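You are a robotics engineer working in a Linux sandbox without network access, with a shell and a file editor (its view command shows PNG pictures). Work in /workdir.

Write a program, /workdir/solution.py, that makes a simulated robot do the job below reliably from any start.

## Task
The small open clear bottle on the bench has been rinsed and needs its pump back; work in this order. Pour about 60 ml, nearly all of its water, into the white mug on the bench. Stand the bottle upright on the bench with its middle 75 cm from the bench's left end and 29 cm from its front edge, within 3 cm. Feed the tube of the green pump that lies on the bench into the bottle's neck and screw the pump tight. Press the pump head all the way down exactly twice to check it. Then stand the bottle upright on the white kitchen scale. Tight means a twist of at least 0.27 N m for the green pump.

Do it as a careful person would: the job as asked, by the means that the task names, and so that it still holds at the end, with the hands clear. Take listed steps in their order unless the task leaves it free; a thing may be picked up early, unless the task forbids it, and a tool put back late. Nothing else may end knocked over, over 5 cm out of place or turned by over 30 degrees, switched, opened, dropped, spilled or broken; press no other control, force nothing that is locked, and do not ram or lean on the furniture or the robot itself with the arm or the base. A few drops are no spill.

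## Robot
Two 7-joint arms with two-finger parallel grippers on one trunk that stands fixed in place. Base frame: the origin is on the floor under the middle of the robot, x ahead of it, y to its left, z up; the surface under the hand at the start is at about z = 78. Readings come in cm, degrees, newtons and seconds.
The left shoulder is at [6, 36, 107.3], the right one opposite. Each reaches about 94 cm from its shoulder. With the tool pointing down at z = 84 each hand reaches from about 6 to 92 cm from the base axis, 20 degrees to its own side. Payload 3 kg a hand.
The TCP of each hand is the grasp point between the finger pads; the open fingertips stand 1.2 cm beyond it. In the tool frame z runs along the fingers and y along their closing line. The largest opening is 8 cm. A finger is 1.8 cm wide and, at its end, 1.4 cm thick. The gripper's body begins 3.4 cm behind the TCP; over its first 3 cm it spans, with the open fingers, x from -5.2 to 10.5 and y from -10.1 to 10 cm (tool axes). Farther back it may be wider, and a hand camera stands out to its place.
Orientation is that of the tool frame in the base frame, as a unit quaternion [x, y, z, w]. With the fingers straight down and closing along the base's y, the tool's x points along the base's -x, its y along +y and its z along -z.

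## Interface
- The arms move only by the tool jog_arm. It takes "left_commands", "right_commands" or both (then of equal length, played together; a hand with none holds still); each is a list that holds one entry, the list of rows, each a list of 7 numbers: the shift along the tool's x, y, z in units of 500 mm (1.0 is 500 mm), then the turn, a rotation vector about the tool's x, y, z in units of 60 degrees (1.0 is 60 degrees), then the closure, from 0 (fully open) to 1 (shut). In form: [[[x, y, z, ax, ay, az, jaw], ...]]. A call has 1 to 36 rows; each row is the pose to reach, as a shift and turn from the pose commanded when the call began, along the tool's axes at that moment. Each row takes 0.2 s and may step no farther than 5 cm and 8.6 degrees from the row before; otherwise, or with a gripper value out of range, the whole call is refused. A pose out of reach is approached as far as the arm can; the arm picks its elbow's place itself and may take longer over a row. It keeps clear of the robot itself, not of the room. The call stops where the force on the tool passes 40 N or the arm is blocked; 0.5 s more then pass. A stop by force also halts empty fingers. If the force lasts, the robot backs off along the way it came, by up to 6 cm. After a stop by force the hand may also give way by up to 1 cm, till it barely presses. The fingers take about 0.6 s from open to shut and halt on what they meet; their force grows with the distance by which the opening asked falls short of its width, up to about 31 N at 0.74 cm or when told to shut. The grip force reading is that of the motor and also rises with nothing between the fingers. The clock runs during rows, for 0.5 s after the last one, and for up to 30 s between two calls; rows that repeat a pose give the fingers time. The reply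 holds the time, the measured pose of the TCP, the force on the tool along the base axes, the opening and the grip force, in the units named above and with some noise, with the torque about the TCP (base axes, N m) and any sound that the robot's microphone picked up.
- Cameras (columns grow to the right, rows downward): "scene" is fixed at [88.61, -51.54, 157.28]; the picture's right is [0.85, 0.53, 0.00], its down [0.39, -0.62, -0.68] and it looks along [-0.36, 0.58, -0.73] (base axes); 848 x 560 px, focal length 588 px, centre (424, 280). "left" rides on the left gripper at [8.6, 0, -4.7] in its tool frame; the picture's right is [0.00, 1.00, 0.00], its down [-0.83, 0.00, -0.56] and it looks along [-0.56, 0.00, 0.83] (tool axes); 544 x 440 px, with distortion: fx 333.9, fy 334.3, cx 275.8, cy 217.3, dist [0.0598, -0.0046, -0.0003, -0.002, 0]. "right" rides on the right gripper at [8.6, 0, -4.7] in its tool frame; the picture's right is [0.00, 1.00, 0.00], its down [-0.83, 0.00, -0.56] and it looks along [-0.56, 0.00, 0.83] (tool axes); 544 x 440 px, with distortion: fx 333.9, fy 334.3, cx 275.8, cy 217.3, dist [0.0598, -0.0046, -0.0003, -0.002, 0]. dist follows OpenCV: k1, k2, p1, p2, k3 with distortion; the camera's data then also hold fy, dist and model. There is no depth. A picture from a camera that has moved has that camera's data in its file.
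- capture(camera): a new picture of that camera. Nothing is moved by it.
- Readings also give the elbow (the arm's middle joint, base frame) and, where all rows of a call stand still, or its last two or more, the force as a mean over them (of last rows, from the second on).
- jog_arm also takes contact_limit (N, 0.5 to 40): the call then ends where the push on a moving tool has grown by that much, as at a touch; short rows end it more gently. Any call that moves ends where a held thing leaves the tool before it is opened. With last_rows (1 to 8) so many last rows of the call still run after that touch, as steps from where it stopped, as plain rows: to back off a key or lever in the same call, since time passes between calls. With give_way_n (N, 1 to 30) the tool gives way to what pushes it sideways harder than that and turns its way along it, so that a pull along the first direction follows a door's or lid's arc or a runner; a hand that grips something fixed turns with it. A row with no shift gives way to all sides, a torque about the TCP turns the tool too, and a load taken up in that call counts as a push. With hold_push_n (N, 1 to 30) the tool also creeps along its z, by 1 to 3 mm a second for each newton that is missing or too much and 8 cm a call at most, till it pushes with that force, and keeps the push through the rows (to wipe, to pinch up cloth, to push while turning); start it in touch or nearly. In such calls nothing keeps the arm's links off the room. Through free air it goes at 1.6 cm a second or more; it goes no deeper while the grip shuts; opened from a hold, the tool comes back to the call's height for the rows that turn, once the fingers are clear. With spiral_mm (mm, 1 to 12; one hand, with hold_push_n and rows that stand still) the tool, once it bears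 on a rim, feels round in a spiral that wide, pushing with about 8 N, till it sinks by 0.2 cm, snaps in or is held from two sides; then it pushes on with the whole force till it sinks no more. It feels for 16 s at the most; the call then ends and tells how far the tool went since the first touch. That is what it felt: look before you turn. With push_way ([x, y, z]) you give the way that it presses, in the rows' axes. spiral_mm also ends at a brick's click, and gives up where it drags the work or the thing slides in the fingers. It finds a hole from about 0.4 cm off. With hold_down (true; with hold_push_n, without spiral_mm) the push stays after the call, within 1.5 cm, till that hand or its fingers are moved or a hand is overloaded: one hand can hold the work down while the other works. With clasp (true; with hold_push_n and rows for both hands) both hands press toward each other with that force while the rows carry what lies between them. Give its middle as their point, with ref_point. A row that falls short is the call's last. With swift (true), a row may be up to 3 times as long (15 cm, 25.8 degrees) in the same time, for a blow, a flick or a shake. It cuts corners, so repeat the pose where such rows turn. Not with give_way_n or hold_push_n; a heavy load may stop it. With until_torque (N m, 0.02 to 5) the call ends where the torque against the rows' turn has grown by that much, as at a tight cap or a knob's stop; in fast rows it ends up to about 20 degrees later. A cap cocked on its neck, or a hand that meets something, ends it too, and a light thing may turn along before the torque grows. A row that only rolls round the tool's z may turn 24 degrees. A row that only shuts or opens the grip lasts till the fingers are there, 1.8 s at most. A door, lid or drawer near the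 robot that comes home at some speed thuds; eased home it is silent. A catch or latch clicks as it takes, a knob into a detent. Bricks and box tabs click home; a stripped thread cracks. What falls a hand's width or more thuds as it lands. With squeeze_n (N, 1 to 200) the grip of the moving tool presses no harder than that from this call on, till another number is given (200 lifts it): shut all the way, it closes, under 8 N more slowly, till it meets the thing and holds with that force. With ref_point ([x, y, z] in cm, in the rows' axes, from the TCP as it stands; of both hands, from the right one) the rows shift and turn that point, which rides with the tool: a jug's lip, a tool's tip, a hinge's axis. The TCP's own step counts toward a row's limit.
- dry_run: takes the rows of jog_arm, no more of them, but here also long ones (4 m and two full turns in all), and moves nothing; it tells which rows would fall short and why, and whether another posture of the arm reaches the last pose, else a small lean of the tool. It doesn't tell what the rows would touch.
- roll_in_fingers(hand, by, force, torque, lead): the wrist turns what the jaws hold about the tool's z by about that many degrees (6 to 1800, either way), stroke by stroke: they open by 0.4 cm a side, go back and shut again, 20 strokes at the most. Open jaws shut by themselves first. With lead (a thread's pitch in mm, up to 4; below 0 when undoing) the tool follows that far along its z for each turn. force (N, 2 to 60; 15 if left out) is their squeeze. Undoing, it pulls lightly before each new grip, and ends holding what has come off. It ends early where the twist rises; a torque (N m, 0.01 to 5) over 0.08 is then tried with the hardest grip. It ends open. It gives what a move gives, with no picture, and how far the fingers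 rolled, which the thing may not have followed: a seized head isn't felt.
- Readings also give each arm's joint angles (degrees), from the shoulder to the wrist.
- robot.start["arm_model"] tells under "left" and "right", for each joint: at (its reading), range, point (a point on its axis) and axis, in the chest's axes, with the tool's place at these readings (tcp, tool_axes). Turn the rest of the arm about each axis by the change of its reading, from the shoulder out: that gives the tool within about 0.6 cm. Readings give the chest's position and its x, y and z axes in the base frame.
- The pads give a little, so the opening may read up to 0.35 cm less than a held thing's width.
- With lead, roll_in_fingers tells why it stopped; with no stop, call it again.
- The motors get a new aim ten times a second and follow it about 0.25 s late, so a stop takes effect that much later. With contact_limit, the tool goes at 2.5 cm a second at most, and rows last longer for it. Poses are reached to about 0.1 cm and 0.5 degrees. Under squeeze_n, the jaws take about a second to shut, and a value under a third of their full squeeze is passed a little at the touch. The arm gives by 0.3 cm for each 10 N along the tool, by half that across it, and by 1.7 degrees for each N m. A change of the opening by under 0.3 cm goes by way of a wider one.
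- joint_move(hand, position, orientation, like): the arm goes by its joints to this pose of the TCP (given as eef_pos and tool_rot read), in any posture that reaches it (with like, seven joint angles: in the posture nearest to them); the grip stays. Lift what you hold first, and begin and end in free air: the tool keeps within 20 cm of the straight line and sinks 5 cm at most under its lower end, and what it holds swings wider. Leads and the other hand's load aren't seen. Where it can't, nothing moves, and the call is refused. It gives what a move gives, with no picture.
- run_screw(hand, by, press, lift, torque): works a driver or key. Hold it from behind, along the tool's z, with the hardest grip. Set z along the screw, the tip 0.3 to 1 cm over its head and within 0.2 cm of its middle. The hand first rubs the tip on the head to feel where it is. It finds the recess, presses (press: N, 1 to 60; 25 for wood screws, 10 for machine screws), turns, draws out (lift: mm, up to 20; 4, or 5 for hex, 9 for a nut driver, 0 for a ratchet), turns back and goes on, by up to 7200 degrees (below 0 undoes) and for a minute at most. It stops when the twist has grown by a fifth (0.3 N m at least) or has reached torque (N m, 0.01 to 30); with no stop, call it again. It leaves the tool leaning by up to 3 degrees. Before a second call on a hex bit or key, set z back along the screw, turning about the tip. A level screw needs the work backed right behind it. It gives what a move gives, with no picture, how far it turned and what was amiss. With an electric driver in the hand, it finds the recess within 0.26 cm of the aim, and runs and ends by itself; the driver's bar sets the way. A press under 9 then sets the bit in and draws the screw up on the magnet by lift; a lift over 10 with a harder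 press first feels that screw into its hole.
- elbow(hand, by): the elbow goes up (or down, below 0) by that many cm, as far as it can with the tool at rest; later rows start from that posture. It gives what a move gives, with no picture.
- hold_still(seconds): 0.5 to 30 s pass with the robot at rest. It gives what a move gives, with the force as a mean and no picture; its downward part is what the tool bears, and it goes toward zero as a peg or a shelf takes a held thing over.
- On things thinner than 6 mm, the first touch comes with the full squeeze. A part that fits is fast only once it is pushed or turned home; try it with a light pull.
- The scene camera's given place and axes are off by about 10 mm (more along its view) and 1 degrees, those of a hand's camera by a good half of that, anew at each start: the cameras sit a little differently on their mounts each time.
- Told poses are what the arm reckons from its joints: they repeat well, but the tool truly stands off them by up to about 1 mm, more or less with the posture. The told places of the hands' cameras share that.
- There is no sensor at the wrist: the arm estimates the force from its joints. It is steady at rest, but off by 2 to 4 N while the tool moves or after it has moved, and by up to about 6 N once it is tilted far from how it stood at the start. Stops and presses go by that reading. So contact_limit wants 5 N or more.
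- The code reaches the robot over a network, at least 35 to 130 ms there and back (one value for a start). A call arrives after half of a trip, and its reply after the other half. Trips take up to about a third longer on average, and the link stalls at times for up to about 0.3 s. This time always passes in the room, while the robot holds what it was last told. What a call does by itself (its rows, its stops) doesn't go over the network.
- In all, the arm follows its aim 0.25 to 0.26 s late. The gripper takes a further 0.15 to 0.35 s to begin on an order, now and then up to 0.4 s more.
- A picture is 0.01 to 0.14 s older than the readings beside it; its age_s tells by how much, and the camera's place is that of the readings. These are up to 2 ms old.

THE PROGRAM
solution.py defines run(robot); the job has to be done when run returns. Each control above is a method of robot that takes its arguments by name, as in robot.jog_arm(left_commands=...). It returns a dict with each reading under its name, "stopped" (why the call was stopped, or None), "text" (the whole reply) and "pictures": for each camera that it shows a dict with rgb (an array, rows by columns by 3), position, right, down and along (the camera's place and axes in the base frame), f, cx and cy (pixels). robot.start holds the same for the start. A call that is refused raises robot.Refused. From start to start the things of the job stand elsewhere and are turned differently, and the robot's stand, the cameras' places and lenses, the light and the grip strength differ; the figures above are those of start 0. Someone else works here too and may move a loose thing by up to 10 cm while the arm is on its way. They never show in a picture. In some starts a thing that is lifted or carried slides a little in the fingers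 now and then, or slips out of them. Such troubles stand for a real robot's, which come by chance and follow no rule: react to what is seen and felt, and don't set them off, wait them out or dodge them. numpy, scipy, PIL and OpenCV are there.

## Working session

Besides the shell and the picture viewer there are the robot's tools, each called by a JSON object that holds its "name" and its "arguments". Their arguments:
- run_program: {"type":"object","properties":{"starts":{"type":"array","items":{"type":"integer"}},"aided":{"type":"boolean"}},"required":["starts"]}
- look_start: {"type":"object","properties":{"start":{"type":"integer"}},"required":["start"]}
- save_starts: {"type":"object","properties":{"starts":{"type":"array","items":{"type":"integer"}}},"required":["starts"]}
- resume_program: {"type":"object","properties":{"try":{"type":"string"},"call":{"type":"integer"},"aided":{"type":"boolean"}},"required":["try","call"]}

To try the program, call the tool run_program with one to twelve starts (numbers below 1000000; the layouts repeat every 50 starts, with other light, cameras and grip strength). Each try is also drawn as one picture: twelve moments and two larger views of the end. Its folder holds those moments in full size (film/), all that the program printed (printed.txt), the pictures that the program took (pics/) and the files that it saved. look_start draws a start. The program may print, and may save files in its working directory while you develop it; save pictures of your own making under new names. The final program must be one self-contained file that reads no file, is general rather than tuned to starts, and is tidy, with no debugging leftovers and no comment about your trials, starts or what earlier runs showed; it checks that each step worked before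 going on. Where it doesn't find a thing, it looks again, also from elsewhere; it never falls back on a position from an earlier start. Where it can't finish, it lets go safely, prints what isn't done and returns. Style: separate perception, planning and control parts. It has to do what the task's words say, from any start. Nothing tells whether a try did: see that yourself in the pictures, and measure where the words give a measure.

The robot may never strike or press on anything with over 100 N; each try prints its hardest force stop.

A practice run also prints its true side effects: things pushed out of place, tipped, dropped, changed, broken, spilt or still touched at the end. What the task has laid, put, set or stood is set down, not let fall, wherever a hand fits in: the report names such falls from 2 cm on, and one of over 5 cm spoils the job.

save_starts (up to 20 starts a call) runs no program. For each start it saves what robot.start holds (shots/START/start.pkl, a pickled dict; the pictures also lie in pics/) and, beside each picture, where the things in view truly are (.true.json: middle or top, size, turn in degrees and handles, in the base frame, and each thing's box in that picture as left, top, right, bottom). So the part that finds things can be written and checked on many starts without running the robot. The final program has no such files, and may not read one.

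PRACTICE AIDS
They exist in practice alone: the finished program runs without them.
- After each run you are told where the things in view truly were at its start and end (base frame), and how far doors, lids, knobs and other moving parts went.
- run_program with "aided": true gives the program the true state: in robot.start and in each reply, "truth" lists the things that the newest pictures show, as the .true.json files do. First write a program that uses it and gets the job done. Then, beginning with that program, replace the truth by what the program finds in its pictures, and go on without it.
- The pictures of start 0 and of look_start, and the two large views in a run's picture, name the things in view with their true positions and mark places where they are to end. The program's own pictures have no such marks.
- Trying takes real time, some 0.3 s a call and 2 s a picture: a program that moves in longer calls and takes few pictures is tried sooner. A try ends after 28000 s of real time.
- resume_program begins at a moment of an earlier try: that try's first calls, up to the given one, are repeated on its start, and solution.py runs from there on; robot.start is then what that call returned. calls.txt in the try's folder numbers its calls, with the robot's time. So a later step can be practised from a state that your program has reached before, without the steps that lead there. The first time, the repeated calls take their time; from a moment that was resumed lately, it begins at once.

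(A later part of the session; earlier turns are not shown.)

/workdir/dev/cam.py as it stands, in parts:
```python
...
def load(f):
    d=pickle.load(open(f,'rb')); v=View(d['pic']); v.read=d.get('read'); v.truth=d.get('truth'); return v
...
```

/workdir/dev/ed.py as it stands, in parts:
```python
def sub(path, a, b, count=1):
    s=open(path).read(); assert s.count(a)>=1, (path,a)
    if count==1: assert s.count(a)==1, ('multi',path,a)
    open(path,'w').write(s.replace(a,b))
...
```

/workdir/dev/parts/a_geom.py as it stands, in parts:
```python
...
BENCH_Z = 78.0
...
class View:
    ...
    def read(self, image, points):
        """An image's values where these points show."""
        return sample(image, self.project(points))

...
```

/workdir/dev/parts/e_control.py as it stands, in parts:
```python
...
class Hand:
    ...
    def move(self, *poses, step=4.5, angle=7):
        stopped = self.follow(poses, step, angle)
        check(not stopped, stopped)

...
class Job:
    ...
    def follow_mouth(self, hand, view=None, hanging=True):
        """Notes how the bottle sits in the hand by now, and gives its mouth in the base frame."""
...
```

```bash
cd /workdir && ls dev dev/parts && wc -l dev/parts/* solution.py && cat dev/build.py
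```

```text
dev:
across.py
base.py
build.py
cam.py
doc.txt
e1.py
e2.py
e3.py
e4.py
e5.py
e6.py
e7.py
e8.py
e9.py
ed.py
fake.py
fault.py
kin.py
lg.sh
lib.py
mkfault.py
mont.py
parts
parts_bak_1521
pourk.py
pourk2.py
pourk3.py
pourk4.py
rep.py
show.py
summ.py
tr.sh
wrap.py

dev/parts:
a_geom.py
b_mount.py
c_things.py
d_plan.py
e_control.py
   217 dev/parts/a_geom.py
    38 dev/parts/b_mount.py
   408 dev/parts/c_things.py
   286 dev/parts/d_plan.py
   751 dev/parts/e_control.py
  1793 solution.py
  3493 total
import sys,glob
heads={'a':'Geometry and camera model','b':'Perception','d':'Planning','e':'Control'}
doc=open('/workdir/dev/doc.txt').read()
out=doc
for f in sorted(glob.glob('/workdir/dev/parts/*.py')):
    k=f.split('/')[-1][0]; s=open(f).read()
    if k in heads and k!='a': s='\n\n# '+'-'*116+'\n# '+heads[k]+'\n# '+'-'*116+'\n\n'+s.lstrip('\n')
    out+=s
if 'dev' in sys.argv: out+=open('/workdir/dev/wrap.py').read()
for a in sys.argv[2:]: out+=open(a).read()
open('/workdir/solution.py','w').write(out); compile(out,'solution.py','exec'); print(len(out.split('\n')),'lines')
```

```bash
cd /workdir && cat dev/doc.txt && cat dev/parts/e_control.py | sed -n 1,400p
```

```text
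"""Empties the clear bottle into the mug, screws its pump back on, tests the pump and stands the bottle on the scale.

Lengths are in cm and angles in degrees, in the base frame. A pose is (place of the TCP, matrix of the tool's axes).
"""


OPEN, AJAR, SHUT = 0.0, 0.42, 1.0
WIDEST = 8.0
ON_RIM = 0.38
TRIES = 8


class Missed(Exception):
    """A step did not work out; it may be tried again."""


def check(condition, trouble):
    if not condition:
        raise Missed(trouble)


class Hand:
    """One arm with its gripper and camera; both hands share the dict of the latest readings."""

    def __init__(self, robot, readings, side):
        self.robot, self.readings, self.side = robot, readings, side
        self.jaw, self.width, self.load, self.aim = OPEN, WIDEST, None, self.pose
        self.shots, self.mount, self.wood = [], None, None
        self.eye = self.in_tool(robot.start["pictures"][side]["position"])
        self.view_of(robot.start["pictures"][side])

    def reading(self, name):
        return np.array(self.readings[f"{self.side}_{name}"])

    @property
    def pose(self):
        return self.reading("eef_pos"), Rotation.from_quat(self.reading("tool_rot")).as_matrix()

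    def in_tool(self, point):
        tcp, axes = self.pose
        return axes.T @ (point - tcp)

    def in_base(self, point):
        tcp, axes = self.pose
        return tcp + axes @ point

    def commands(self, start, poses):
        tcp, axes = start
        turns = unwound(Rotation.from_matrix([axes.T @ pose[1] for pose in poses]).as_rotvec(degrees=True))
        rows = [[*(axes.T @ (pose[0] - tcp) / 50), *(turned / 60), self.jaw] for pose, turned in zip(poses, turns)]
        return {f"{self.side}_commands": [np.round(rows, 5).tolist()]}

    def reaches(self, poses):
        rows = interpolated(self.pose, poses, 40, 40)
        return "every row is in reach" in self.robot.dry_run(**self.commands(self.pose, rows))["text"]

    def jog(self, start, poses, **options):
        """One call through the poses, reckoned from start; gives the reason if it was stopped."""
        reply = self.robot.jog_arm(**self.commands(start, poses), **options)
        self.readings.update(reply)
        self.aim = self.pose if reply["stopped"] else poses[-1]
        if self.load and ("left the tool" in (reply["stopped"] or "") or self.reading("opening") < self.width - 1.25):
            self.rest(1)
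            self.width = self.reading("opening")
            self.load = self.load if self.width > 0.3 else None
            raise Missed(f"what the {self.side} hand held has slipped")
        return reply["stopped"]

    def follow(self, poses, step, angle, **options):
        """Goes through the poses in as few calls as may be; gives the reason if it was stopped."""
        ahead = interpolated(self.pose, poses, step, angle)
        while ahead:
            axes = self.pose[1]
            batch = list(itertools.takewhile(lambda pose: angle_between(axes, pose[1]) < 100, ahead[:36]))
            ahead = ahead[len(batch):]
            stopped = self.jog(self.pose, batch, **options)
            if stopped:
                return stopped
            tcp, axes = self.pose
            check(np.linalg.norm(tcp - batch[-1][0]) < 2.5 and angle_between(axes, batch[-1][1]) < 8,
                  f"the {self.side} arm fell short")
        return None

    def move(self, *poses, step=4.5, angle=7):
        stopped = self.follow(poses, step, angle)
        check(not stopped, stopped)

    def travel(self, pose):
        self.move(*way_to(self.side, self.pose, pose))

    def feel(self, pose, limit=6, step=0.25):
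        """Goes slowly toward the pose; tells whether something was touched on the way."""
        return bool(self.follow([pose], step, 3, contact_limit=limit))

    def lower(self, pose):
        """Lowers what is held toward the pose by feel, till it bears on something twice running at one height."""
        for _ in range(6):
            height = self.pose[0][2]
            if not self.feel(pose, step=0.45) or height - self.pose[0][2] < 0.4:
                return

    def push(self, *poses, step=0.3, angle=6):
        """Moves the aim through the poses, whatever the arm gives under its load."""
        stopped = self.jog(self.aim, interpolated(self.aim, poses, step, angle))
        check(not stopped, stopped)

    def wiggle_down(self):
        """Presses down lightly and feels round in a small spiral till what is held sinks."""
        self.jog(self.pose, [self.pose], hold_push_n=6, spiral_mm=4, push_way=(self.pose[1].T @ -Z).tolist())
        self.aim = self.pose

    def grip(self, jaw, squeeze=200):
        self.jaw = jaw
        self.readings.update(self.robot.jog_arm(**self.commands(self.aim, [self.aim]), squeeze_n=squeeze))
        self.width = self.reading("opening")
        return self.width

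    def release(self):
        """Lets go of what stands: eases the squeeze and opens a little first, or a light thing springs aside."""
        self.load = None
        width = self.grip(SHUT, 3)
        self.grip(max(1 - (width + 0.6) / WIDEST, OPEN), 3)
        self.grip(OPEN)

    def rest(self, seconds=0.5):
        self.readings.update(self.robot.hold_still(seconds=seconds))

    def look(self):
        self.rest()
        return self.view_of(self.robot.capture(camera=self.side)["pictures"][self.side])

    def view_of(self, picture):
        """Makes a view of a new picture; the first ones with open fingers also tell how the camera is mounted."""
        picture, opening = dict(picture, position=self.in_base(self.eye)), float(self.reading("opening"))
        if len(self.shots) < 5 and (opening > WIDEST - 0.5 or not self.shots):
            self.shots.append((picture, self.pose, opening))
            self.mount = find_mount(self.shots)[0]
        overview = picture["position"][2] > 120
        view = View(picture, self.mount, None if overview else self.wood)
        self.wood = view.wood, view.wood_light
        hide_fingers(view, self.pose, opening)
        return view

    def park(self):
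        """Unless it holds something: opens the fingers, draws them back, and goes out of the way."""
        if self.load:
            return
        if self.jaw != OPEN:
            self.grip(OPEN)
        tcp, axes = park_pose(self.side)
        try:
            if np.linalg.norm(self.pose[0] - tcp) > 2:
                self.travel((tcp, axes))
        except Missed:
            check(self.pose[0][2] > CLEAR_Z - 2, f"the {self.side} hand does not get clear")
            self.readings.update(self.robot.joint_move(
                hand=self.side, position=tcp.tolist(), orientation=Rotation.from_matrix(axes).as_quat().tolist(),
                like=list(self.robot.start[f"{self.side}_joint angles"])))


class Job:
    """The steps of the job. Each one first sees to what it needs, so that it can be tried again."""

    def __init__(self, robot):
        readings = dict(robot.start)
        self.left, self.right = self.hands = [Hand(robot, readings, side) for side in SIDES]
        self.goal = None
        self.known = {}
        self.fallen = self.dry_tint = None
        self.handled = self.poured = self.spilled = self.capped = False
        self.mismatch = np.zeros(3)
        self.presses = 0

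    # Finding things

    def find_goal(self):
        self.right.park()
        for pose in corner_poses():
            self.left.move(pose)
            corner = find_bench_corner(self.left.look())
            if corner:
                self.goal = goal_on_bench(*corner)
                return
        raise Missed("the bench's corner is not to be seen")

    def vacant(self, xy, *names):
        """Which of these spots are not taken by the named things."""
        solids = solids_of(self.known)
        return np.all([np.ones(len(xy))] + [distances(places(xy), solids[n]) > 1.5 for n in names if n in solids], 0)

    def sight_bottle(self, view, near, reach):
        """The bottle's foot, or None. If it has fallen: the spot under its middle; its direction is then noted."""
        def allowed(xy):
            return self.vacant(xy, "mug", "scale") & (np.abs(xy[:, 0] - self.goal[0]) < 28)

        ground = BENCH_Z
        if self.capped:
            if "scale" in self.known and distances(places(np.array([near])), solids_of(self.known)["scale"])[0] <= 0:
                ground = SCALE_TOP
            (foot, stands), least = find_capped_bottle(view, near, reach, ground), SURE["capped bottle"]
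            fallen, lies = find_fallen_capped_bottle(view, near, reach, ground)
        else:
            if "mug" in self.known:
                hide_mug(view, self.known["mug"])
            least = SURE["bottle" if reach > 20 else "near bottle"]
            foot, stands = find_bottle(view, near, reach, allowed)
            fallen, lies = find_fallen_bottle(view, near, reach, allowed) if self.handled else (None, 0)
        self.fallen = fallen[2] if lies > max(stands + 0.05, SURE["fallen bottle"]) else None
        if self.fallen is not None:
            return at_height(fallen, ground)
        return at_height(foot, ground) if stands > least else None

    def sight(self, name, view, near, reach):
        """Looks for a thing in this view; notes its place and gives it if it is there."""
        if name == "bottle":
            place = self.sight_bottle(view, near, reach)
        else:
            finder = {"pump": find_pump, "scale": find_scale,
                      "mug": lambda *where: find_mug(*where, lambda xy: self.vacant(xy, "scale"))}[name]
            place, fit = finder(view, near, reach)
            place = place if fit > SURE[name] else None
        if place is not None:
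            self.known[name] = place
        return place

    def survey(self, *names):
        """Looks over the bench with the empty hands, from one place after another, till these things are found."""
        for side, pose in survey_poses(self.goal):
            hand = self.left if side == "left" else self.right
            missing = [name for name in names if name not in self.known]
            if missing and not hand.load:
                self.make_room(hand)
                hand.travel(pose)
                view = hand.look()
                for name in missing:
                    self.sight(name, view, self.goal, SEARCHED[name])

    def look_again(self):
        """Finds anew what stands about, since any of it may have been moved."""
        names = [name for name in self.known if name != "bottle"]
        for name in names:
            del self.known[name]
        self.survey(*names)

    def place_of(self, name):
        self.survey(name)
        check(name in self.known, f"the {name} is not to be seen")
        return self.known[name]

    def look_down_on(self, name, hand, pose_over):
        """Goes to the pose over a thing and follows the thing till it is seen right there."""
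        for _ in range(4):
            place = self.place_of(name)
            self.make_room(hand)
            hand.travel(pose_over(place))
            del self.known[name]
            seen = self.sight(name, hand.look(), place, 14)
            if seen is not None and apart(seen, place) < 3:
                return seen
        raise Missed(f"the {name} is not where it seemed to be")

    def make_room(self, hand):
        (self.right if hand is self.left else self.left).park()

    # Handling the bottle

    def see_mouth(self, hand, grip, expected, view, span, hanging=False):
        """The mouth of the bottle between the fingers; a hanging bottle's is also looked for farther down."""
        upright = hand.pose[1] @ hand_frame(0, grip.pitch).T
        mouth, fit = find_neck(view, expected, upright, span, self.capped)
        if hanging:
            lower_fit = find_neck(view, expected - 3.3 * upright[:, 2], upright, span, self.capped)[1]
            sunk = MOUTH_Z - grip.height - (mouth - hand.pose[0]) @ upright[:, 2]
            check(lower_fit < fit + 0.1 and sunk < 2, "the bottle has slid down in the fingers")
        check(fit > SURE["collar" if self.capped else "mouth"], "the bottle's neck is not to be seen in the fingers")
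        return mouth

    def follow_mouth(self, hand, view=None, hanging=True):
        """Notes how the bottle sits in the hand by now, and gives its mouth in the base frame."""
        grip, mouth, home = hand.load
        span = (1.6, 0.16, 1.2) if hanging else (0.9, 0.3, 0.8)
        mouth = self.see_mouth(hand, grip, hand.in_base(mouth), view or hand.look(), span, hanging)
        lean = lean_in_fingers(grip, hand.in_tool(mouth))
        if hanging and abs(lean) > 5:
            grip = grip._replace(pitch=np.clip(grip.pitch - lean + 3 * np.sign(lean), 0, 25))
        hand.load = HeldBottle(grip, hand.in_tool(mouth), home)
        return mouth

    def grips_at(self, hand, foot, kind):
        grips = by_room(kind(hand.side, foot), foot, self.known)
        check(grips, "there is no room for the hand beside the bottle")
        return grips

    def line_up(self, hand, foot):
        """Checks from the side that the open bottle is still on foot, and gives foot corrected across the fingers."""
        place, fit = find_bottle(hand.look(), foot, 11, lambda xy: self.vacant(xy, "mug", "scale"))
        check(fit > SURE["near bottle"], "the bottle is not to be seen from the side")
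        sideways = hand.pose[1][:, 1]
        aside = (at_height(place, foot[2]) - foot) @ sideways
        check(abs(aside) < 1.5 and apart(place, foot) < 2.6, "the bottle is not in front of the fingers")
        return foot + aside * sideways

    def take_bottle(self, hand, kind):
        """Grips the standing bottle, with a look from above, one from the side and one between the fingers."""
        self.standing_bottle()
        foot = self.look_down_on("bottle", hand, lambda at: grip_approach(at, self.grips_at(hand, at, kind)[0])[0])
        check(self.fallen is None, "the bottle has fallen over")
        grip = next((g for g in self.grips_at(hand, foot, kind) if hand.reaches(grip_approach(foot, g))), None)
        check(grip, "the bottle is out of reach")
        self.handled = True
        hand.move(*grip_approach(foot, grip)[1:3])
        if not self.capped:
            foot = self.line_up(hand, foot)
        hand.move(grip_pose(foot, grip, 6, 0.4), grip_pose(foot, grip), step=2)
        mouth = self.see_mouth(hand, grip, foot + MOUTH_Z * Z, hand.look(), (1.8, 0.9, 0.4))
        foot = self.known["bottle"] = at_height(mouth, foot[2])
        if apart(grip_pose(foot, grip)[0], hand.pose[0]) > 0.15:
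            hand.move(grip_pose(foot, grip))
        check(3.2 < hand.grip(SHUT) < 5.2, "the fingers did not close on the bottle")
        hand.load = HeldBottle(grip, hand.in_tool(foot + MOUTH_Z * Z) * (1, 0, 1), foot)
        self.follow_mouth(hand, hanging=False)

    def lift_bottle(self, hand):
        """Lifts the bottle to carrying height; the hold is checked as soon as it hangs free, and again up there."""
        tcp, axes = hand.pose
        self.known.pop("bottle", None)
        if tcp[2] < CARRY_Z - 5:
            hand.move((tcp + 3 * Z, axes), step=1)
            self.follow_mouth(hand)
        if tcp[2] < CARRY_Z - 1:
            hand.move((at_height(tcp, CARRY_Z), axes), step=1.5)
        self.follow_mouth(hand)

    def hover(self, hand, foot):
        """Carries the bottle to hang upright a little above foot, turned so that the hand has room there."""
        self.lift_bottle(hand)
        held = hand.load.grip
        kind = pour_grips if held.lead == SIDES[hand.side] else hold_grips
        for grip in self.grips_at(hand, foot, kind):
            grip = grip._replace(pitch=held.pitch)
            tcp, axes = carried_to(foot, grip, hand.load.mouth)
            above = at_height(tcp, CARRY_Z), axes
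            if hand.reaches([above] + grip_approach(foot, grip)[::-1]):
                hand.load = hand.load._replace(grip=grip)
                hand.move(above, step=3)
                self.follow_mouth(hand)
                return hand.lower(carried_to(foot + 2 * Z, hand.load.grip, hand.load.mouth))
        raise Missed("the bottle's place is out of reach")

    def set_down(self, hand, foot):
        """Lowers the hovering bottle by feel till it stands, and keeps hold of it."""
        self.follow_mouth(hand)
        for _ in range(3):
            touched = hand.feel(carried_to(foot - Z, hand.load.grip, hand.load.mouth))
            mouth = self.follow_mouth(hand)
            if touched and abs(mouth[2] - foot[2] - MOUTH_Z) < 0.6:
                self.known["bottle"] = at_height(mouth, foot[2])
                hand.load = hand.load._replace(home=self.known["bottle"])
                return
        raise Missed("the bottle did not come to stand")

    def release_bottle(self, hand):
        """Lets go of the standing bottle, and gives its place as seen from above."""
        grip, foot = hand.load.grip, self.known.pop("bottle")
        hand.release()
        tcp, axes = hand.pose
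        hand.move((tcp - 4 * heading(grip.yaw) + 0.4 * Z, axes), *grip_approach(foot, grip)[2::-1], step=3)
        seen = self.sight("bottle", hand.look(), foot, 6)
        check(seen is not None and self.fallen is None, "the bottle does not stand where it was let go")
        return seen

    def stand_at_goal(self, hand):
        self.hover(hand, self.goal)
        self.set_down(hand, self.goal)
        return self.release_bottle(hand)

    def standing_bottle(self):
        """The bottle's foot. If it has fallen over, it is first picked up from above and stood on its place."""
        spot, direction = self.place_of("bottle"), self.fallen
        if direction is None:
            return spot

        def can_pick(hand):
            first, *rest = fallen_approach(hand.side, spot, direction)
            return not hand.load and hand.reaches(way_to(hand.side, hand.pose, first) + rest)

        for hand in self.hands:
            hand.park()
        hand = next(filter(can_pick, self.hands), None)
        check(hand, "the fallen bottle is out of reach")
        grip = self.grips_at(hand, self.goal, hold_grips if hand is self.left else pour_grips)[0]
        spot = self.look_down_on("bottle", hand, lambda at: fallen_approach(hand.side, at, direction)[0])
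        if self.fallen is None:
            return spot
        check(abs(wrap(self.fallen - direction)) < 30, "the fallen bottle lies another way than it seemed")
        _, over, at = fallen_approach(hand.side, spot, self.fallen)
        check(clearance([over, at], solids_but("bottle", self.known)) > 0.2, "there is no room at the fallen bottle")
        hand.jaw = 0.15
        hand.move(over)
        hand.lower(at)
        check(hand.pose[0][2] < at[0][2] + 0.9, "the fingers met something on their way to the fallen bottle")
        del self.known["bottle"]
        check(3.2 < hand.grip(SHUT) < 5.2, "the fingers did not close on the fallen bottle")
        grip = grip._replace(pitch=RAISING_PITCH)
```

```bash
cd /workdir && cat dev/parts/e_control.py | sed -n 400,760p
```

```text
        grip = grip._replace(pitch=RAISING_PITCH)
        mouth = spot + LYING_AXIS * Z + MOUTH_Z / 2 * heading(self.fallen)
        hand.load = HeldBottle(grip, hand.in_tool(mouth) * (1, 0, 1), self.goal)
        self.fallen, self.spilled = None, not self.poured
        hand.move(over, step=1.5)
        hand.move(*raising(over, self.goal, grip), step=3)
        return self.stand_at_goal(hand)

    def bring_to_mug(self, hand):
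        """Carries the bottle up to the mug till that is seen where it should be; gives it and a style to pour in."""
        def can_pour(style):
            tipped = [pour_pose(hand.load, mug, style, tilt) for tilt in (30, 50, 70, 85, 100, 115)]
            return hand.reaches([mug_lookout(hand.load, mug, style)] + tipped)

        for _ in range(3):
            mug = self.known["mug"]
            style = next(filter(can_pour, POUR_STYLES), None)
            check(style, "the mug is out of reach")
            hand.move(mug_lookout(hand.load, mug, style), step=3)
            view = hand.look()
            self.follow_mouth(hand, view)
            seen, fit = find_mug(view, self.known.pop("mug"), 13, anywhere, 0.6)
            check(fit > SURE["near mug"], "the mug is not where it was")
            self.known["mug"] = seen
            if apart(seen, mug) < 2:
                if self.dry_tint is None:
                    self.dry_tint = water_tint(view, seen)
                return seen, style
        raise Missed("the mug does not stay in its place")

    def holder(self):
        return next((hand for hand in self.hands if isinstance(hand.load, HeldBottle)), None)

    # Handling the pump

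    def see_pump(self):
        """Notes how the pump sits in the right hand by now; the first look, at a known pitch, gauges the others."""
        hand = self.right
        (collar, pitch), fit = find_held_pump(hand.look(), hand.pose)
        check(fit > SURE["held pump"], "the pump is not to be seen in the fingers")
        bias = pitch - PUMP_PITCH if hand.load.bias is None else hand.load.bias
        hand.load = hand.load._replace(collar=collar, pitch=pitch - bias, bias=bias)
        check(abs(collar[0]) < 1 and -0.5 < collar[2] < 1.1 and -5 < hand.load.pitch < 35,
              "the pump sits badly in the fingers")

    def take_pump(self):
        """Picks the lying pump up by its collar and swings it upright."""
        hand = self.right
        pump = self.look_down_on("pump", hand, lambda at: pump_approach(at)[0])
        check(clearance(pump_approach(pump), solids_but("pump", self.known)) > 0.3, "there is no room at the pump")
        hand.move(pump_approach(pump)[1])
        pump = self.sight("pump", hand.look(), pump, 4)
        check(pump is not None, "the pump is not under the fingers")
        hand.jaw = 0.3
        hand.move(pump_approach(pump)[2])
        seen, fit = fit_lying_pump(hand.look(), [pump])
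        check(fit > SURE["pump"] and apart(seen, pump) < 0.6, "the pump is not between the fingers")
        check(not hand.feel(pump_approach(pump)[3], 8, 0.5), "the fingers met something on their way to the pump")
        check(abs(hand.grip(SHUT) - 2 * COLLAR_RADIUS) < 0.3, "the fingers did not close on the pump's collar")
        hand.load = HeldPump(None, None, None, pump)
        self.see_pump()
        tcp, axes = hand.pose
        hand.move((tcp + 4 * Z, axes), step=1)
        self.see_pump()
        hanging, upright = pump_waiting(self.goal)
        hand.move(*way_to(hand.side, hand.pose, hanging), upright)

    def lay_pump_down(self):
        hand = self.right
        tcp, axes = pump_approach(hand.load.home)[3]
        hanging, upright = pump_waiting(self.goal)
        hand.move(upright, hanging, *way_to(hand.side, hanging, (at_height(tcp, CLEAR_Z), axes)))
        hand.lower((tcp, axes))
        hand.load = None
        hand.grip(0.3)
        hand.move((hand.pose[0] + 8 * Z, axes))

    def lower_tube(self, mouth, yaw, lean):
        """Lowers the pump from above till its collar is just over the mouth; tells if the tube went in freely."""
        right = self.right
        for height in (2, 0.8):
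            self.see_pump()
            right.move(pump_upright(mouth + (height - TUBE_TIP) * Z, yaw, right.load, lean), step=3)
        held = right.load
        if right.feel(pump_upright(mouth + (-1.5 - TUBE_TIP) * Z, yaw, held, lean)):
            return False
        if right.feel(pump_upright(mouth + 4.2 * Z, yaw, held, lean), step=0.5):
            return False
        self.see_pump()
        return abs(right.load.pitch - held.pitch) < 6 and not right.feel(pump_upright(mouth + 1.3 * Z, yaw, right.load))

    def seat_collar(self, mouth, yaw):
        """Centres the collar over the mouth, as the left camera sees both, and lowers it; tells if it went on."""
        left, right = self.hands

        def collar():
            """Where the right hand reckons the collar to be, and where the left camera sees it."""
            reckoned = right.in_base(right.load.collar)
            seen, fit = find_collar(left.look(), reckoned, np.eye(3))
            check(fit > SURE["collar"], "the pump's collar is not to be seen over the bottle")
            return np.array([reckoned, seen])

        def seated():
            return collar()[:, 2].mean() < mouth[2] + ON_RIM

        aside = left.pose[1][:, 1]
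        self.mismatch = aside * (np.subtract(*collar()) @ aside)
        right.move(pump_upright(mouth + self.mismatch + 1.2 * Z, yaw, right.load))
        right.feel(pump_upright(mouth + self.mismatch - 0.8 * Z, yaw, right.load), step=0.15)
        if seated():
            return True
        right.wiggle_down()
        return seated()

    def insert_pump(self, lean):
        """One go at feeding the tube and seating the collar; tells if the pump is on the neck after it."""
        left, right = self.hands
        mouth = self.follow_mouth(left, hanging=False)
        yaw = stroke_yaws(mouth, left.load.grip)[0]
        try:
            if self.lower_tube(mouth, yaw, lean) and self.seat_collar(mouth, yaw):
                return True
        except Missed:
            slipped = right.reading("opening") < 1.5
            if slipped and find_collar(left.look(), mouth + 0.3 * Z, np.eye(3))[1] > SURE["collar"]:
                return True
            raise
        tcp, axes = right.pose
        right.move((at_height(tcp, CLEAR_Z + 1), axes), step=2)
        return False

    def twist(self):
        """The torque about the upright between the two hands as last read, give or take a steady offset."""
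        return (self.right.reading("ft_torque")[2] - self.left.reading("ft_torque")[2]) / 2

    def slack_twist(self):
        twists = []
        for _ in range(3):
            self.right.rest()
            twists.append(self.twist())
        return np.mean(twists)

    def stroke(self, collar, first, last):
        """Turns the gripped collar on, bit by bit; ends early and tells so if the left hand feels it."""
        left, right = self.hands
        slack = left.reading("ft_torque")[2]
        for yaws in np.split(np.linspace(first, last, 16)[1:], 3):
            right.push(*(collar_pose(collar - THREAD_LEAD * (first - yaw) / 360 * Z, yaw) for yaw in yaws))
            if slack - left.reading("ft_torque")[2] > 0.22:
                return True
        return False

    def press(self, collar):
        """Pushes the pump's head down till it sinks no more, lets it up again, and gives how far it sank."""
        right = self.right
        right.rest()
        unloaded, sunk = right.reading("contact_force")[2], [-STROKE]
        for depth in (0.8, 1.8, 2.1, 2.4, 2.7):
            right.push(press_pose(collar, -depth))
            force = right.reading("contact_force")[2] - unloaded
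            if force > 3.5:
                sunk.append(press_pose(collar, 0)[0][2] - right.pose[0][2])
            if not 3.5 < force < 27 or sunk[-1] < sunk[-2] + 0.07:
                break
        right.push(press_pose(collar, 0.7))
        return sunk[-1]

    def hold_bottle(self):
        if self.holder() is not self.left:
            self.take_bottle(self.left, hold_grips)

    def see_collar(self):
        """The collar on the held bottle, as the right hand reckons places."""
        return self.follow_mouth(self.left, hanging=False) - (MOUTH_Z - COLLAR_Z) * Z + self.mismatch

    # The steps

    def pour(self):
        if self.poured:
            return
        self.survey("scale", "mug", "pump", "bottle")
        mug = self.place_of("mug")
        hand = min(self.hands, key=lambda hand: apart(shoulder(hand.side), mug))
        self.take_bottle(hand, pour_grips)
        self.lift_bottle(hand)
        mug, style = self.bring_to_mug(hand)

        def tipped(*tilts):
            return [pour_pose(hand.load, mug, style, tilt) for tilt in tilts]

        hand.move(*tipped(30, 50), step=2, angle=5)
        view = hand.look()
        self.follow_mouth(hand, view)
        check(find_mug(view, mug, 0.8, anywhere, 0.4)[1] > SURE["near mug"], "the mug is not under the bottle")
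        hand.move(*tipped(60, 70), angle=4)
        hand.move(*tipped(78, 85, 92, 100, 108, 115), angle=1.8)
        hand.rest(2)
        self.poured = True
        hand.move(*tipped(100, 85, 70, 50, 30), mug_lookout(hand.load, mug, style), step=3, angle=6)
        self.poured = water_tint(hand.look(), mug) > self.dry_tint + SURE["water"]
        check(self.poured, "no water is to be seen in the mug")

    def stand_on_bench(self):
        if not self.holder():
            self.take_bottle(self.left, hold_grips)
        check(apart(self.stand_at_goal(self.holder()), self.goal) < 2, "the bottle stands off its place")

    def feed_tube(self):
        left, right = self.hands
        bottle = solids_of({"bottle": self.standing_bottle()})["bottle"]
        if clearance(pump_approach(self.place_of("pump")), [bottle]) < 1:
            self.hold_bottle()
            self.lift_bottle(left)
            left.move((left.pose[0] + 20 * Y, left.pose[1]), step=3)
        self.take_pump()
        self.hold_bottle()
        if apart(left.in_base(left.load.mouth), self.goal) > 2.5:
            self.hover(left, self.goal)
            self.set_down(left, self.goal)
        check(any(self.insert_pump(lean) for lean in (0, 2.5, -2.5)), "the tube does not go into the neck")
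        self.capped, right.load = True, None
        del self.known["pump"]
        right.grip(AJAR)

    def screw_tight(self):
        right = self.right
        self.hold_bottle()
        collar = self.see_collar()
        first, last = stroke_yaws(collar, self.left.load.grip)
        if np.linalg.norm(right.pose[0] - collar) > 2:
            tcp, axes = collar_pose(collar, first - 30, 8)
            above, *way_in = way_out("right", tcp, axes)[::-1]
            right.travel(above)
            right.move(*way_in, (tcp, axes), collar_pose(collar, first - 30))
        right.move(collar_pose(collar, first))
        twists = []
        for _ in range(20):
            check(abs(right.grip(SHUT, 30) - 2 * COLLAR_RADIUS) < 0.3, "the fingers did not close on the collar")
            on_rim = collar[2] > BENCH_Z + MOUTH_Z + ON_RIM
            if on_rim:
                right.wiggle_down()
            resisted = not on_rim and self.stroke(collar, first, last)
            gripped = self.twist()
            right.grip(AJAR)
            if resisted:
                twists.append(gripped - self.slack_twist())
            right.push(collar_pose(collar, first))
            seen = self.see_collar()
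            check(apart(seen, collar) < 0.7, "the bottle shifted in the fingers")
            collar = at_height(collar, seen[2])
            if surely_tight(twists):
                right.push(collar_pose(collar, first - 20))
                check(collar[2] < BENCH_Z + COLLAR_Z + 0.25, "the pump jammed before it was down")
                return
        raise Missed("the pump does not get tight")

    def press_twice(self):
        right = self.right
        self.hold_bottle()
        collar = self.see_collar()
        above = drawn_in("right", press_pose(collar, 7))
        right.travel(above)
        right.grip(SHUT)
        right.move(press_pose(collar, 0.7))
        while self.presses < 2:
            sunk = self.press(collar)
            self.presses += sunk > 0.65 * STROKE
            check(sunk > 0.8 * STROKE, "the pump's head did not go all the way down")
        right.move(above)

    def stand_on_scale(self):
        left, right = self.hands
        scale = self.place_of("scale")
        self.hold_bottle()
        right.travel(scale_lookout(scale))
        for hovering in (False, True, True):
            if hovering:
                self.hover(left, pan_of(scale))
            view, aimed_at = right.look(), self.known.pop("scale")
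            view.hide(left.pose[0] + HAND_POINTS @ left.pose[1].T)
            scale, fit = find_scale(view, aimed_at, 13, 0.5, (aimed_at[2], 30))
            check(fit > SURE["scale"], "the scale is not where it was")
            scale[2] += 180 * (abs(wrap(scale[2] - aimed_at[2])) > 90)
            self.known["scale"] = scale
            if hovering and apart(scale, aimed_at) < 1.5:
                break
        else:
            raise Missed("the scale does not stay in its place")
        self.set_down(left, pan_of(scale))
        right.park()
        foot = self.release_bottle(left)
        check(foot[2] == SCALE_TOP and apart(foot, pan_of(scale)) < 3.5, "the bottle stands off the scale's pan")

    # Letting go

    def let_go(self):
        """Puts back what is held and parks both hands; a hand that can't put its load down keeps it."""
        def clear_right():
            if isinstance(self.right.load, HeldPump):
                tcp, axes = self.right.pose
                self.right.move((at_height(tcp, max(tcp[2], CLEAR_Z + 4)), axes), step=2)
                self.right.move(pump_waiting(self.goal)[-1])
            self.right.park()

        def put_bottle_back():
            hand = self.holder()
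            if hand:
                (here, turned), (tcp, axes) = hand.pose, carried_to(hand.load.home, hand.load.grip, hand.load.mouth)
                if apart(here, tcp) > 1.5 or angle_between(turned, axes) > 15:
                    hand.move((at_height(here, max(here[2], CLEAR_Z)), turned), (at_height(tcp, CLEAR_Z), axes), step=3)
                if np.linalg.norm(here - tcp) > 1:
                    hand.lower((tcp - 1.5 * Z, axes))
                self.known["bottle"] = hand.load.home
                hand.release()

        def put_pump_back():
            if isinstance(self.right.load, HeldPump):
                self.lay_pump_down()

        for action in (clear_right, put_bottle_back, self.left.park, put_pump_back, self.right.park):
            try:
                action()
            except Exception as trouble:
                print("While letting go:", trouble)


STEPS = (("find the bottle's place on the bench", Job.find_goal),
         ("pour the water into the mug", Job.pour),
         ("stand the bottle on its place", Job.stand_on_bench),
         ("feed the pump's tube into the neck", Job.feed_tube),
         ("screw the pump tight", Job.screw_tight),
         ("press the pump twice", Job.press_twice),
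         ("stand the bottle on the scale", Job.stand_on_scale))


def run(robot):
    job = Job(robot)
    for index, (name, step) in enumerate(STEPS):
        for attempt in range(TRIES):
            try:
                if attempt and job.known:
                    job.look_again()
                step(job)
                break
            except Exception as trouble:
                print(f"Could not {name}: {trouble}")
                job.let_go()
        else:
            print("Not done:", "; ".join(name for name, _ in STEPS[index:]))
            return
    job.let_go()
    print("Not done: the pouring, as the bottle fell over with water in it" if job.spilled else "Done.")
```

```bash
cd /workdir && cat dev/ed.py && python - <<'EOF'
exec(open('dev/ed.py').read())
sub(E,"""                hand.move(above, step=3)
                self.follow_mouth(hand)
""","""                hand.move(above, step=3)
                if foot[2] == BENCH_Z:
                    hand.load = hand.load._replace(home=foot)
                self.follow_mouth(hand)
""")
sub(E,"""        for action in (clear_right, put_bottle_back, self.left.park, put_pump_back, self.right.park):
            try:
                action()
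            except Exception as trouble:
                print("While letting go:", trouble)
""","""        for action in (clear_right, put_bottle_back, self.left.park, put_pump_back, self.right.park):
            for _ in range(2):
                try:
                    action()
                    break
                except Exception as trouble:
                    print("While letting go:", trouble)
""")
EOF
python dev/build.py dev; sed -n 1,290p dev/parts/d_plan.py
```

```text
def sub(path, a, b, count=1):
    s=open(path).read(); assert s.count(a)>=1, (path,a)
    if count==1: assert s.count(a)==1, ('multi',path,a)
    open(path,'w').write(s.replace(a,b))
def between(path, a, b, new):
    s=open(path).read(); i=s.index(a); j=s.index(b,i+1); open(path,'w').write(s[:i]+new+s[j:])
A='/workdir/dev/parts/a_geom.py'; B='/workdir/dev/parts/b_mount.py'; C='/workdir/dev/parts/c_things.py'; D='/workdir/dev/parts/d_plan.py'; E='/workdir/dev/parts/e_control.py'
1798 lines


SIDES = {"left": 1, "right": -1}
CAMERA = np.array([8.6, 0, -4.7])
PAD_MIDDLE = 0.3
PUMP_PITCH, RAISING_PITCH = 14, 8
THREAD_LEAD = 0.33
TIGHT, TWIST_NOISE = 0.27, 0.12
CARRY_Z, CLEAR_Z = 96.0, 104.0
WRIST, EASY_REACH = 21.0, 76.5

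Grip = namedtuple("Grip", "side yaw pitch height lead")
Solid = namedtuple("Solid", "middle yaw half radius top")
HeldBottle = namedtuple("HeldBottle", "grip mouth home")
HeldPump = namedtuple("HeldPump", "collar pitch bias home")


def filled(xs, ys, zs, step=1.5):
    return box(*(np.linspace(low, high, int((high - low) / step) + 2) for low, high in (xs, ys, zs)))


HAND_POINTS = np.vstack([
    filled((-1, 1), (-5.4, 5.4), (-3.4, 1.2)), filled((-2.3, 2.3), (-10.1, 10.1), (-6, -3.4)),
    filled((-3.2, 3.2), (-10.1, 10.1), (-10, -6)), filled((-5.2, -2), (-2.3, 2.3), (-8, -3.4)),
    filled((7, 10.5), (-1.5, 1.5), (-7, -3.4)), *(disc(5.5, z) for z in range(-26, -10, 3))])


def distances(points, solid):
    """How far points are outside an upright solid with a rounded footprint."""
    local = ((points - at_height(solid.middle, 0)) @ turn(Z, solid.yaw))[:, :2]
    aside = np.linalg.norm(np.maximum(np.abs(local) - solid.half, 0), axis=1) - solid.radius
    above = points[:, 2] - solid.top
    return np.hypot(np.maximum(aside, 0), np.maximum(above, 0)) + np.minimum(np.maximum(aside, above), 0)


def clearance(poses, solids):
    """Least distance of the hand, along the way through these poses, from the solids."""
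    points = np.vstack([tcp + HAND_POINTS @ axes.T for tcp, axes in interpolated(poses[0], poses, 2, 10)])
    return min((distances(points, solid).min() for solid in solids), default=np.inf)


def solids_of(known):
    """The room that the known things take up."""
    shapes = {"mug": lambda mug: Solid(mug, 0, 0, MUG_RADIUS, MUG_TOP),
              "scale": lambda scale: Solid(scale, scale[2], SCALE_HALF[:2], 0, SCALE_TOP + 0.4),
              "pump": lambda pump: Solid(pump[:2] - 4 * heading(pump[2])[:2], pump[2], (6.5, 0), 2.5, BENCH_Z + 3),
              "bottle": lambda foot: Solid(foot, 0, 0, 2.5, foot[2] + MOUTH_Z)}
    return {name: shapes[name](place) for name, place in known.items()}


def solids_but(name, known):
    return [solid for other, solid in solids_of(known).items() if other != name]


def handle_ring(mug):
    """The ring that the mug's handle may be anywhere in."""
    return Solid(mug, 0, 0, 7.8, MUG_TOP - 1)


def shoulder(side):
    return np.array([6.0, 36.0 * SIDES[side], 107.3])


def seen_from_shoulder(side, place):
    return bearing(at_height(place, 0) - shoulder(side))


def overreach(side, pose):
    """The level shift by which the wrist at this pose is beyond the arm's easy reach."""
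    arm = pose[0] - WRIST * pose[1][:, 2] - shoulder(side)
    level = at_height(arm, 0)
    return unit(level) * max(np.linalg.norm(level) - np.sqrt(EASY_REACH ** 2 - arm[2] ** 2), 0)


def drawn_in(side, pose):
    return pose[0] - overreach(side, pose), pose[1]


def goal_on_bench(corner, inward):
    return corner + 29 * heading(inward) - 75 * heading(inward + 90)


def camera_pose(eye, yaw, pitch):
    """Tool pose that puts the hand's camera at eye; it looks straight down at a pitch of 56."""
    axes = hand_frame(yaw, pitch)
    return np.asarray(eye, float) - axes @ CAMERA, axes


def park_pose(side):
    return np.array([44.0, 52.0 * SIDES[side], 120.0]), hand_frame(180, 90)


def corner_poses():
    return [camera_pose(eye, 180, 58) for eye in ((45, 45, 130), (45, 60, 132), (35, 50, 136), (55, 32, 132))]


def survey_poses(goal):
    """Hands and poses to look over the work from, the likeliest first."""
    stands = (("left", -5, 14, 74), ("right", -5, -20, 78), ("right", -2, -16, 94), ("left", -2, 12, 92),
              ("left", -8, 2, 62), ("left", -2, 26, 80), ("right", -8, -6, 62), ("right", -2, -32, 80))
    middle = np.array([min(goal[0], 61), goal[1], 128])
    return [(side, drawn_in(side, camera_pose(middle + (x, y, 0), 180, pitch))) for side, x, y, pitch in stands]


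def yaw_and_pitch(axes):
    return bearing(np.cross(Z, axes[:, 1])), np.degrees(np.arctan2(-axes[2, 2], axes[2, 0]))


def way_out(side, tcp, axes):
    """Poses that draw a low hand back and up, and turn a level one's fingers down."""
    yaw, pitch = yaw_and_pitch(axes)
    poses = []
    if pitch < 45 and tcp[2] < CLEAR_Z - 4:
        tcp = tcp - 8 * heading(yaw) + Z
        poses.append((tcp, axes))
    if tcp[2] < CLEAR_Z - 1:
        tcp = at_height(tcp, CLEAR_Z)
        poses.append((tcp, axes))
    if pitch < 45:
        poses.append((tcp, hand_frame(yaw + 35 * np.sign(wrap(yaw - seen_from_shoulder(side, tcp))), 56)))
    return [drawn_in(side, pose) for pose in poses]


def way_to(side, start, end):
    """Poses from start out into free air and on to end; a wide turn goes round the way that the wrist allows."""
    poses = way_out(side, *start)
    ends = (poses or [start])[-1], end
    stop = seen_from_shoulder(side, end[0]) - 30 * SIDES[side]
    first, last = ((yaw_and_pitch(axes)[0] - stop) % 360 + stop for _, axes in ends)
    if abs(first - last) > 130:
        poses.append(drawn_in(side, ((ends[0][0] + end[0]) / 2, hand_frame((first + last) / 2, 85))))
    return poses + [end]


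def pour_grips(side, place):
    """Backhand grips, which leave the wrist room to tip the bottle."""
    sign = SIDES[side]
    return [Grip(side, seen_from_shoulder(side, place) + sign * (58 + more), 8, 6.5, sign)
            for more in (0, 10, -10, 20, -20, 30, 40)]


def hold_grips(side, place):
    """Low, level forehand grips, which leave the other hand room at the neck."""
    return [Grip(side, -SIDES[side] * yaw, 0, 6.2, -SIDES[side]) for yaw in (60, 50, 70, 42, 80, 90)]


def by_room(grips, foot, known):
    """The grips that keep the hand off the other things, those with ample room first."""
    handles = [handle_ring(known["mug"])] if "mug" in known else []
    free = [grip for grip in grips if clearance(grip_approach(foot, grip), solids_but("bottle", known)) > 0.2]
    return sorted(free, key=lambda grip: -min(clearance(grip_approach(foot, grip), handles), 0.8))


def grip_pose(foot, grip, back=0.0, up=0.0):
    return foot + (grip.height + up) * Z - (PAD_MIDDLE + back) * heading(grip.yaw), hand_frame(grip.yaw, grip.pitch)


def grip_approach(foot, grip):
    """Poses from looking down on the bottle, by way of looking at its side, to the grip."""
    above = camera_pose(foot + 30 * Z, grip.yaw + 35 * grip.lead, 56)
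    between = grip_pose(foot, grip, 12, 9)[0], hand_frame(grip.yaw + 12 * grip.lead, 30)
    return [drawn_in(grip.side, above), drawn_in(grip.side, between), grip_pose(foot, grip, 9, 1.5),
            grip_pose(foot, grip)]


def carried_to(foot, grip, mouth):
    """Tool pose that has the held bottle, with its mouth there in the tool's axes, upright on foot."""
    axes = hand_frame(grip.yaw, grip.pitch)
    return foot + MOUTH_Z * Z - axes @ mouth, axes


def lean_in_fingers(grip, mouth):
    """How far the held bottle, with its mouth there in the tool's axes, has swung away from the hand."""
    ahead, _, up = hand_frame(0, grip.pitch) @ mouth
    return np.degrees(np.arctan2(ahead - PAD_MIDDLE, up))


def fallen_approach(side, spot, direction):
    """Poses from looking down on the bottle lying on spot to gripping its middle, the camera on the mouth's side."""
    axes = hand_frame(direction, 90 + RAISING_PITCH)
    return [drawn_in(side, camera_pose(spot + 32 * Z + 8 * heading(direction), direction, 74)),
            (spot + 13 * Z, axes), (spot + (LYING_AXIS + PAD_MIDDLE) * Z, axes)]


def raising(start, foot, grip):
    """Poses that take the bottle from lying in the fingers at start to hanging upright over foot."""
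    (above, turned), (tcp, axes) = grip_approach(foot, grip)[0], grip_pose(foot, grip)
    return way_to(grip.side, start, (at_height(above, CLEAR_Z), turned)) + [(at_height(tcp, CARRY_Z + 2), axes)]


# Ways to pour, the easiest first: the hand's yaw outward of the arm, and its spin about the bottle early and late.
POUR_STYLES = ((40, 56, 64), (34, 58, 70), (28, 62, 76), (48, 62, 76), (20, 65, 80))


def pour_pose(held, mug, style, tilt):
    """Tool pose with the held bottle tipped by tilt and its lip over the mug; the hand stays above the handle."""
    side, (outward, spin, last_spin) = held.grip.side, style
    sign, upright = SIDES[side], hand_frame(0, held.grip.pitch)
    axes = turn(Y, tilt) @ turn(Z, sign * np.interp(tilt, (85, 115), (spin, last_spin))) @ upright
    axes = turn(Z, seen_from_shoulder(side, mug) + sign * outward - bearing(axes[:, 2])) @ axes
    along = axes @ upright.T @ Z
    height = np.interp(tilt, (30, 50, 70, 90, 115), (12.5, 10, 7, 4.8, 3)) + 0.08 * (spin - 56)
    lip = at_height(mug, MUG_TOP + height) - 1.3 * unit(along * (1, 1, 0))
    return lip - MOUTH_RADIUS * unit(along * along[2] - Z) - axes @ held.mouth, axes


def mug_lookout(held, mug, style):
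    """A pose on the way to pouring from which the mug shows beside the held bottle."""
    axes = pour_pose(held, mug, style, 25)[1]
    return at_height(mug, MUG_TOP) - axes @ (CAMERA + (-12.5, 11 * SIDES[held.grip.side], 16.5)), axes


def pump_approach(pump):
    """Poses from looking down on the lying pump to gripping its collar, the camera on the head's side."""
    collar, axes = lying_pump(pump)[0], hand_frame(pump[2], 90 + PUMP_PITCH)
    at = collar + 0.25 * Z
    return [camera_pose(collar + 30 * Z + 8 * heading(pump[2]), pump[2], 74),
            (at + 13 * Z + 3 * heading(pump[2]), axes), (at + 4 * Z, axes), (at, axes)]


def pump_upright(collar, yaw, held, lean=0.0):
    """Tool pose that has the held pump upright, or leaning so far away from the hand, with its collar there."""
    axes = hand_frame(yaw, held.pitch + lean)
    return collar - axes @ held.collar, axes


def pump_waiting(goal):
    """Poses that swing the lifted pump upright, off to the right of the bottle."""
    tcp = at_height(goal, CLEAR_Z) + (-3, -23, 0)
    return [(tcp, hand_frame(100, 70)), (tcp, hand_frame(70, PUMP_PITCH))]


def collar_pose(collar, yaw, back=0.0):
    return collar - (0.25 + back) * heading(yaw), hand_frame(yaw, PUMP_PITCH)


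def stroke_yaws(collar, hold):
    """First and last yaw of a screwing stroke: within the right arm's reach and clear of the left hand."""
    ahead = seen_from_shoulder("right", collar)
    first, last = min(ahead + 96, hold.yaw + 190), max(ahead + 21, hold.yaw + 118)
    while first > last + 30 and overreach("right", collar_pose(collar, first)).any():
        first -= 2
    return first, last


def surely_tight(twists):
    """Whether the last two or more twists that were felt are, on average, clear of the one that counts as tight."""
    return any(np.mean(twists[-n:]) > TIGHT + TWIST_NOISE / np.sqrt(n) for n in range(2, len(twists) + 1))


def press_pose(collar, above):
    """The shut fingers upright, their tips that far above the pump's head."""
    return collar + (HEAD_TOP + 1.2 + above) * Z, hand_frame(140, 90)


def pan_of(scale):
    return at_height(scale, SCALE_TOP) + 1.8 * heading(scale[2])


def scale_lookout(scale):
    """A place for the right camera from which the scale shows beside the left hand."""
    return drawn_in("right", camera_pose(at_height(scale, 119) - (4, 30, 0), 250, 92))


def interpolated(start, poses, step, angle):
    """Poses along straight lines through the given ones, no farther apart than step and angle."""
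    dense = []
    for (p0, r0), (p1, r1) in zip([start] + list(poses), poses):
        rotation = Rotation.from_matrix(r0.T @ r1).as_rotvec()
        count = int(np.ceil(max(np.linalg.norm(p1 - p0) / step, np.degrees(np.linalg.norm(rotation)) / angle, 1)))
        dense += [(p0 + (p1 - p0) * share, r0 @ Rotation.from_rotvec(rotation * share).as_matrix())
                  for share in np.arange(1, count + 1) / count]
    return dense


def angle_between(a, b):
    return float(np.degrees(Rotation.from_matrix(a.T @ b).magnitude()))


def unwound(turns):
    """Rotation vectors (degrees) that go on past half a turn instead of jumping to the other side."""
    turns = list(turns)
    for i in range(1, len(turns)):
        if np.linalg.norm(turns[i] - turns[i - 1]) > 180:
            turns[i] = turns[i] - 360 * unit(turns[i])
    return turns
```

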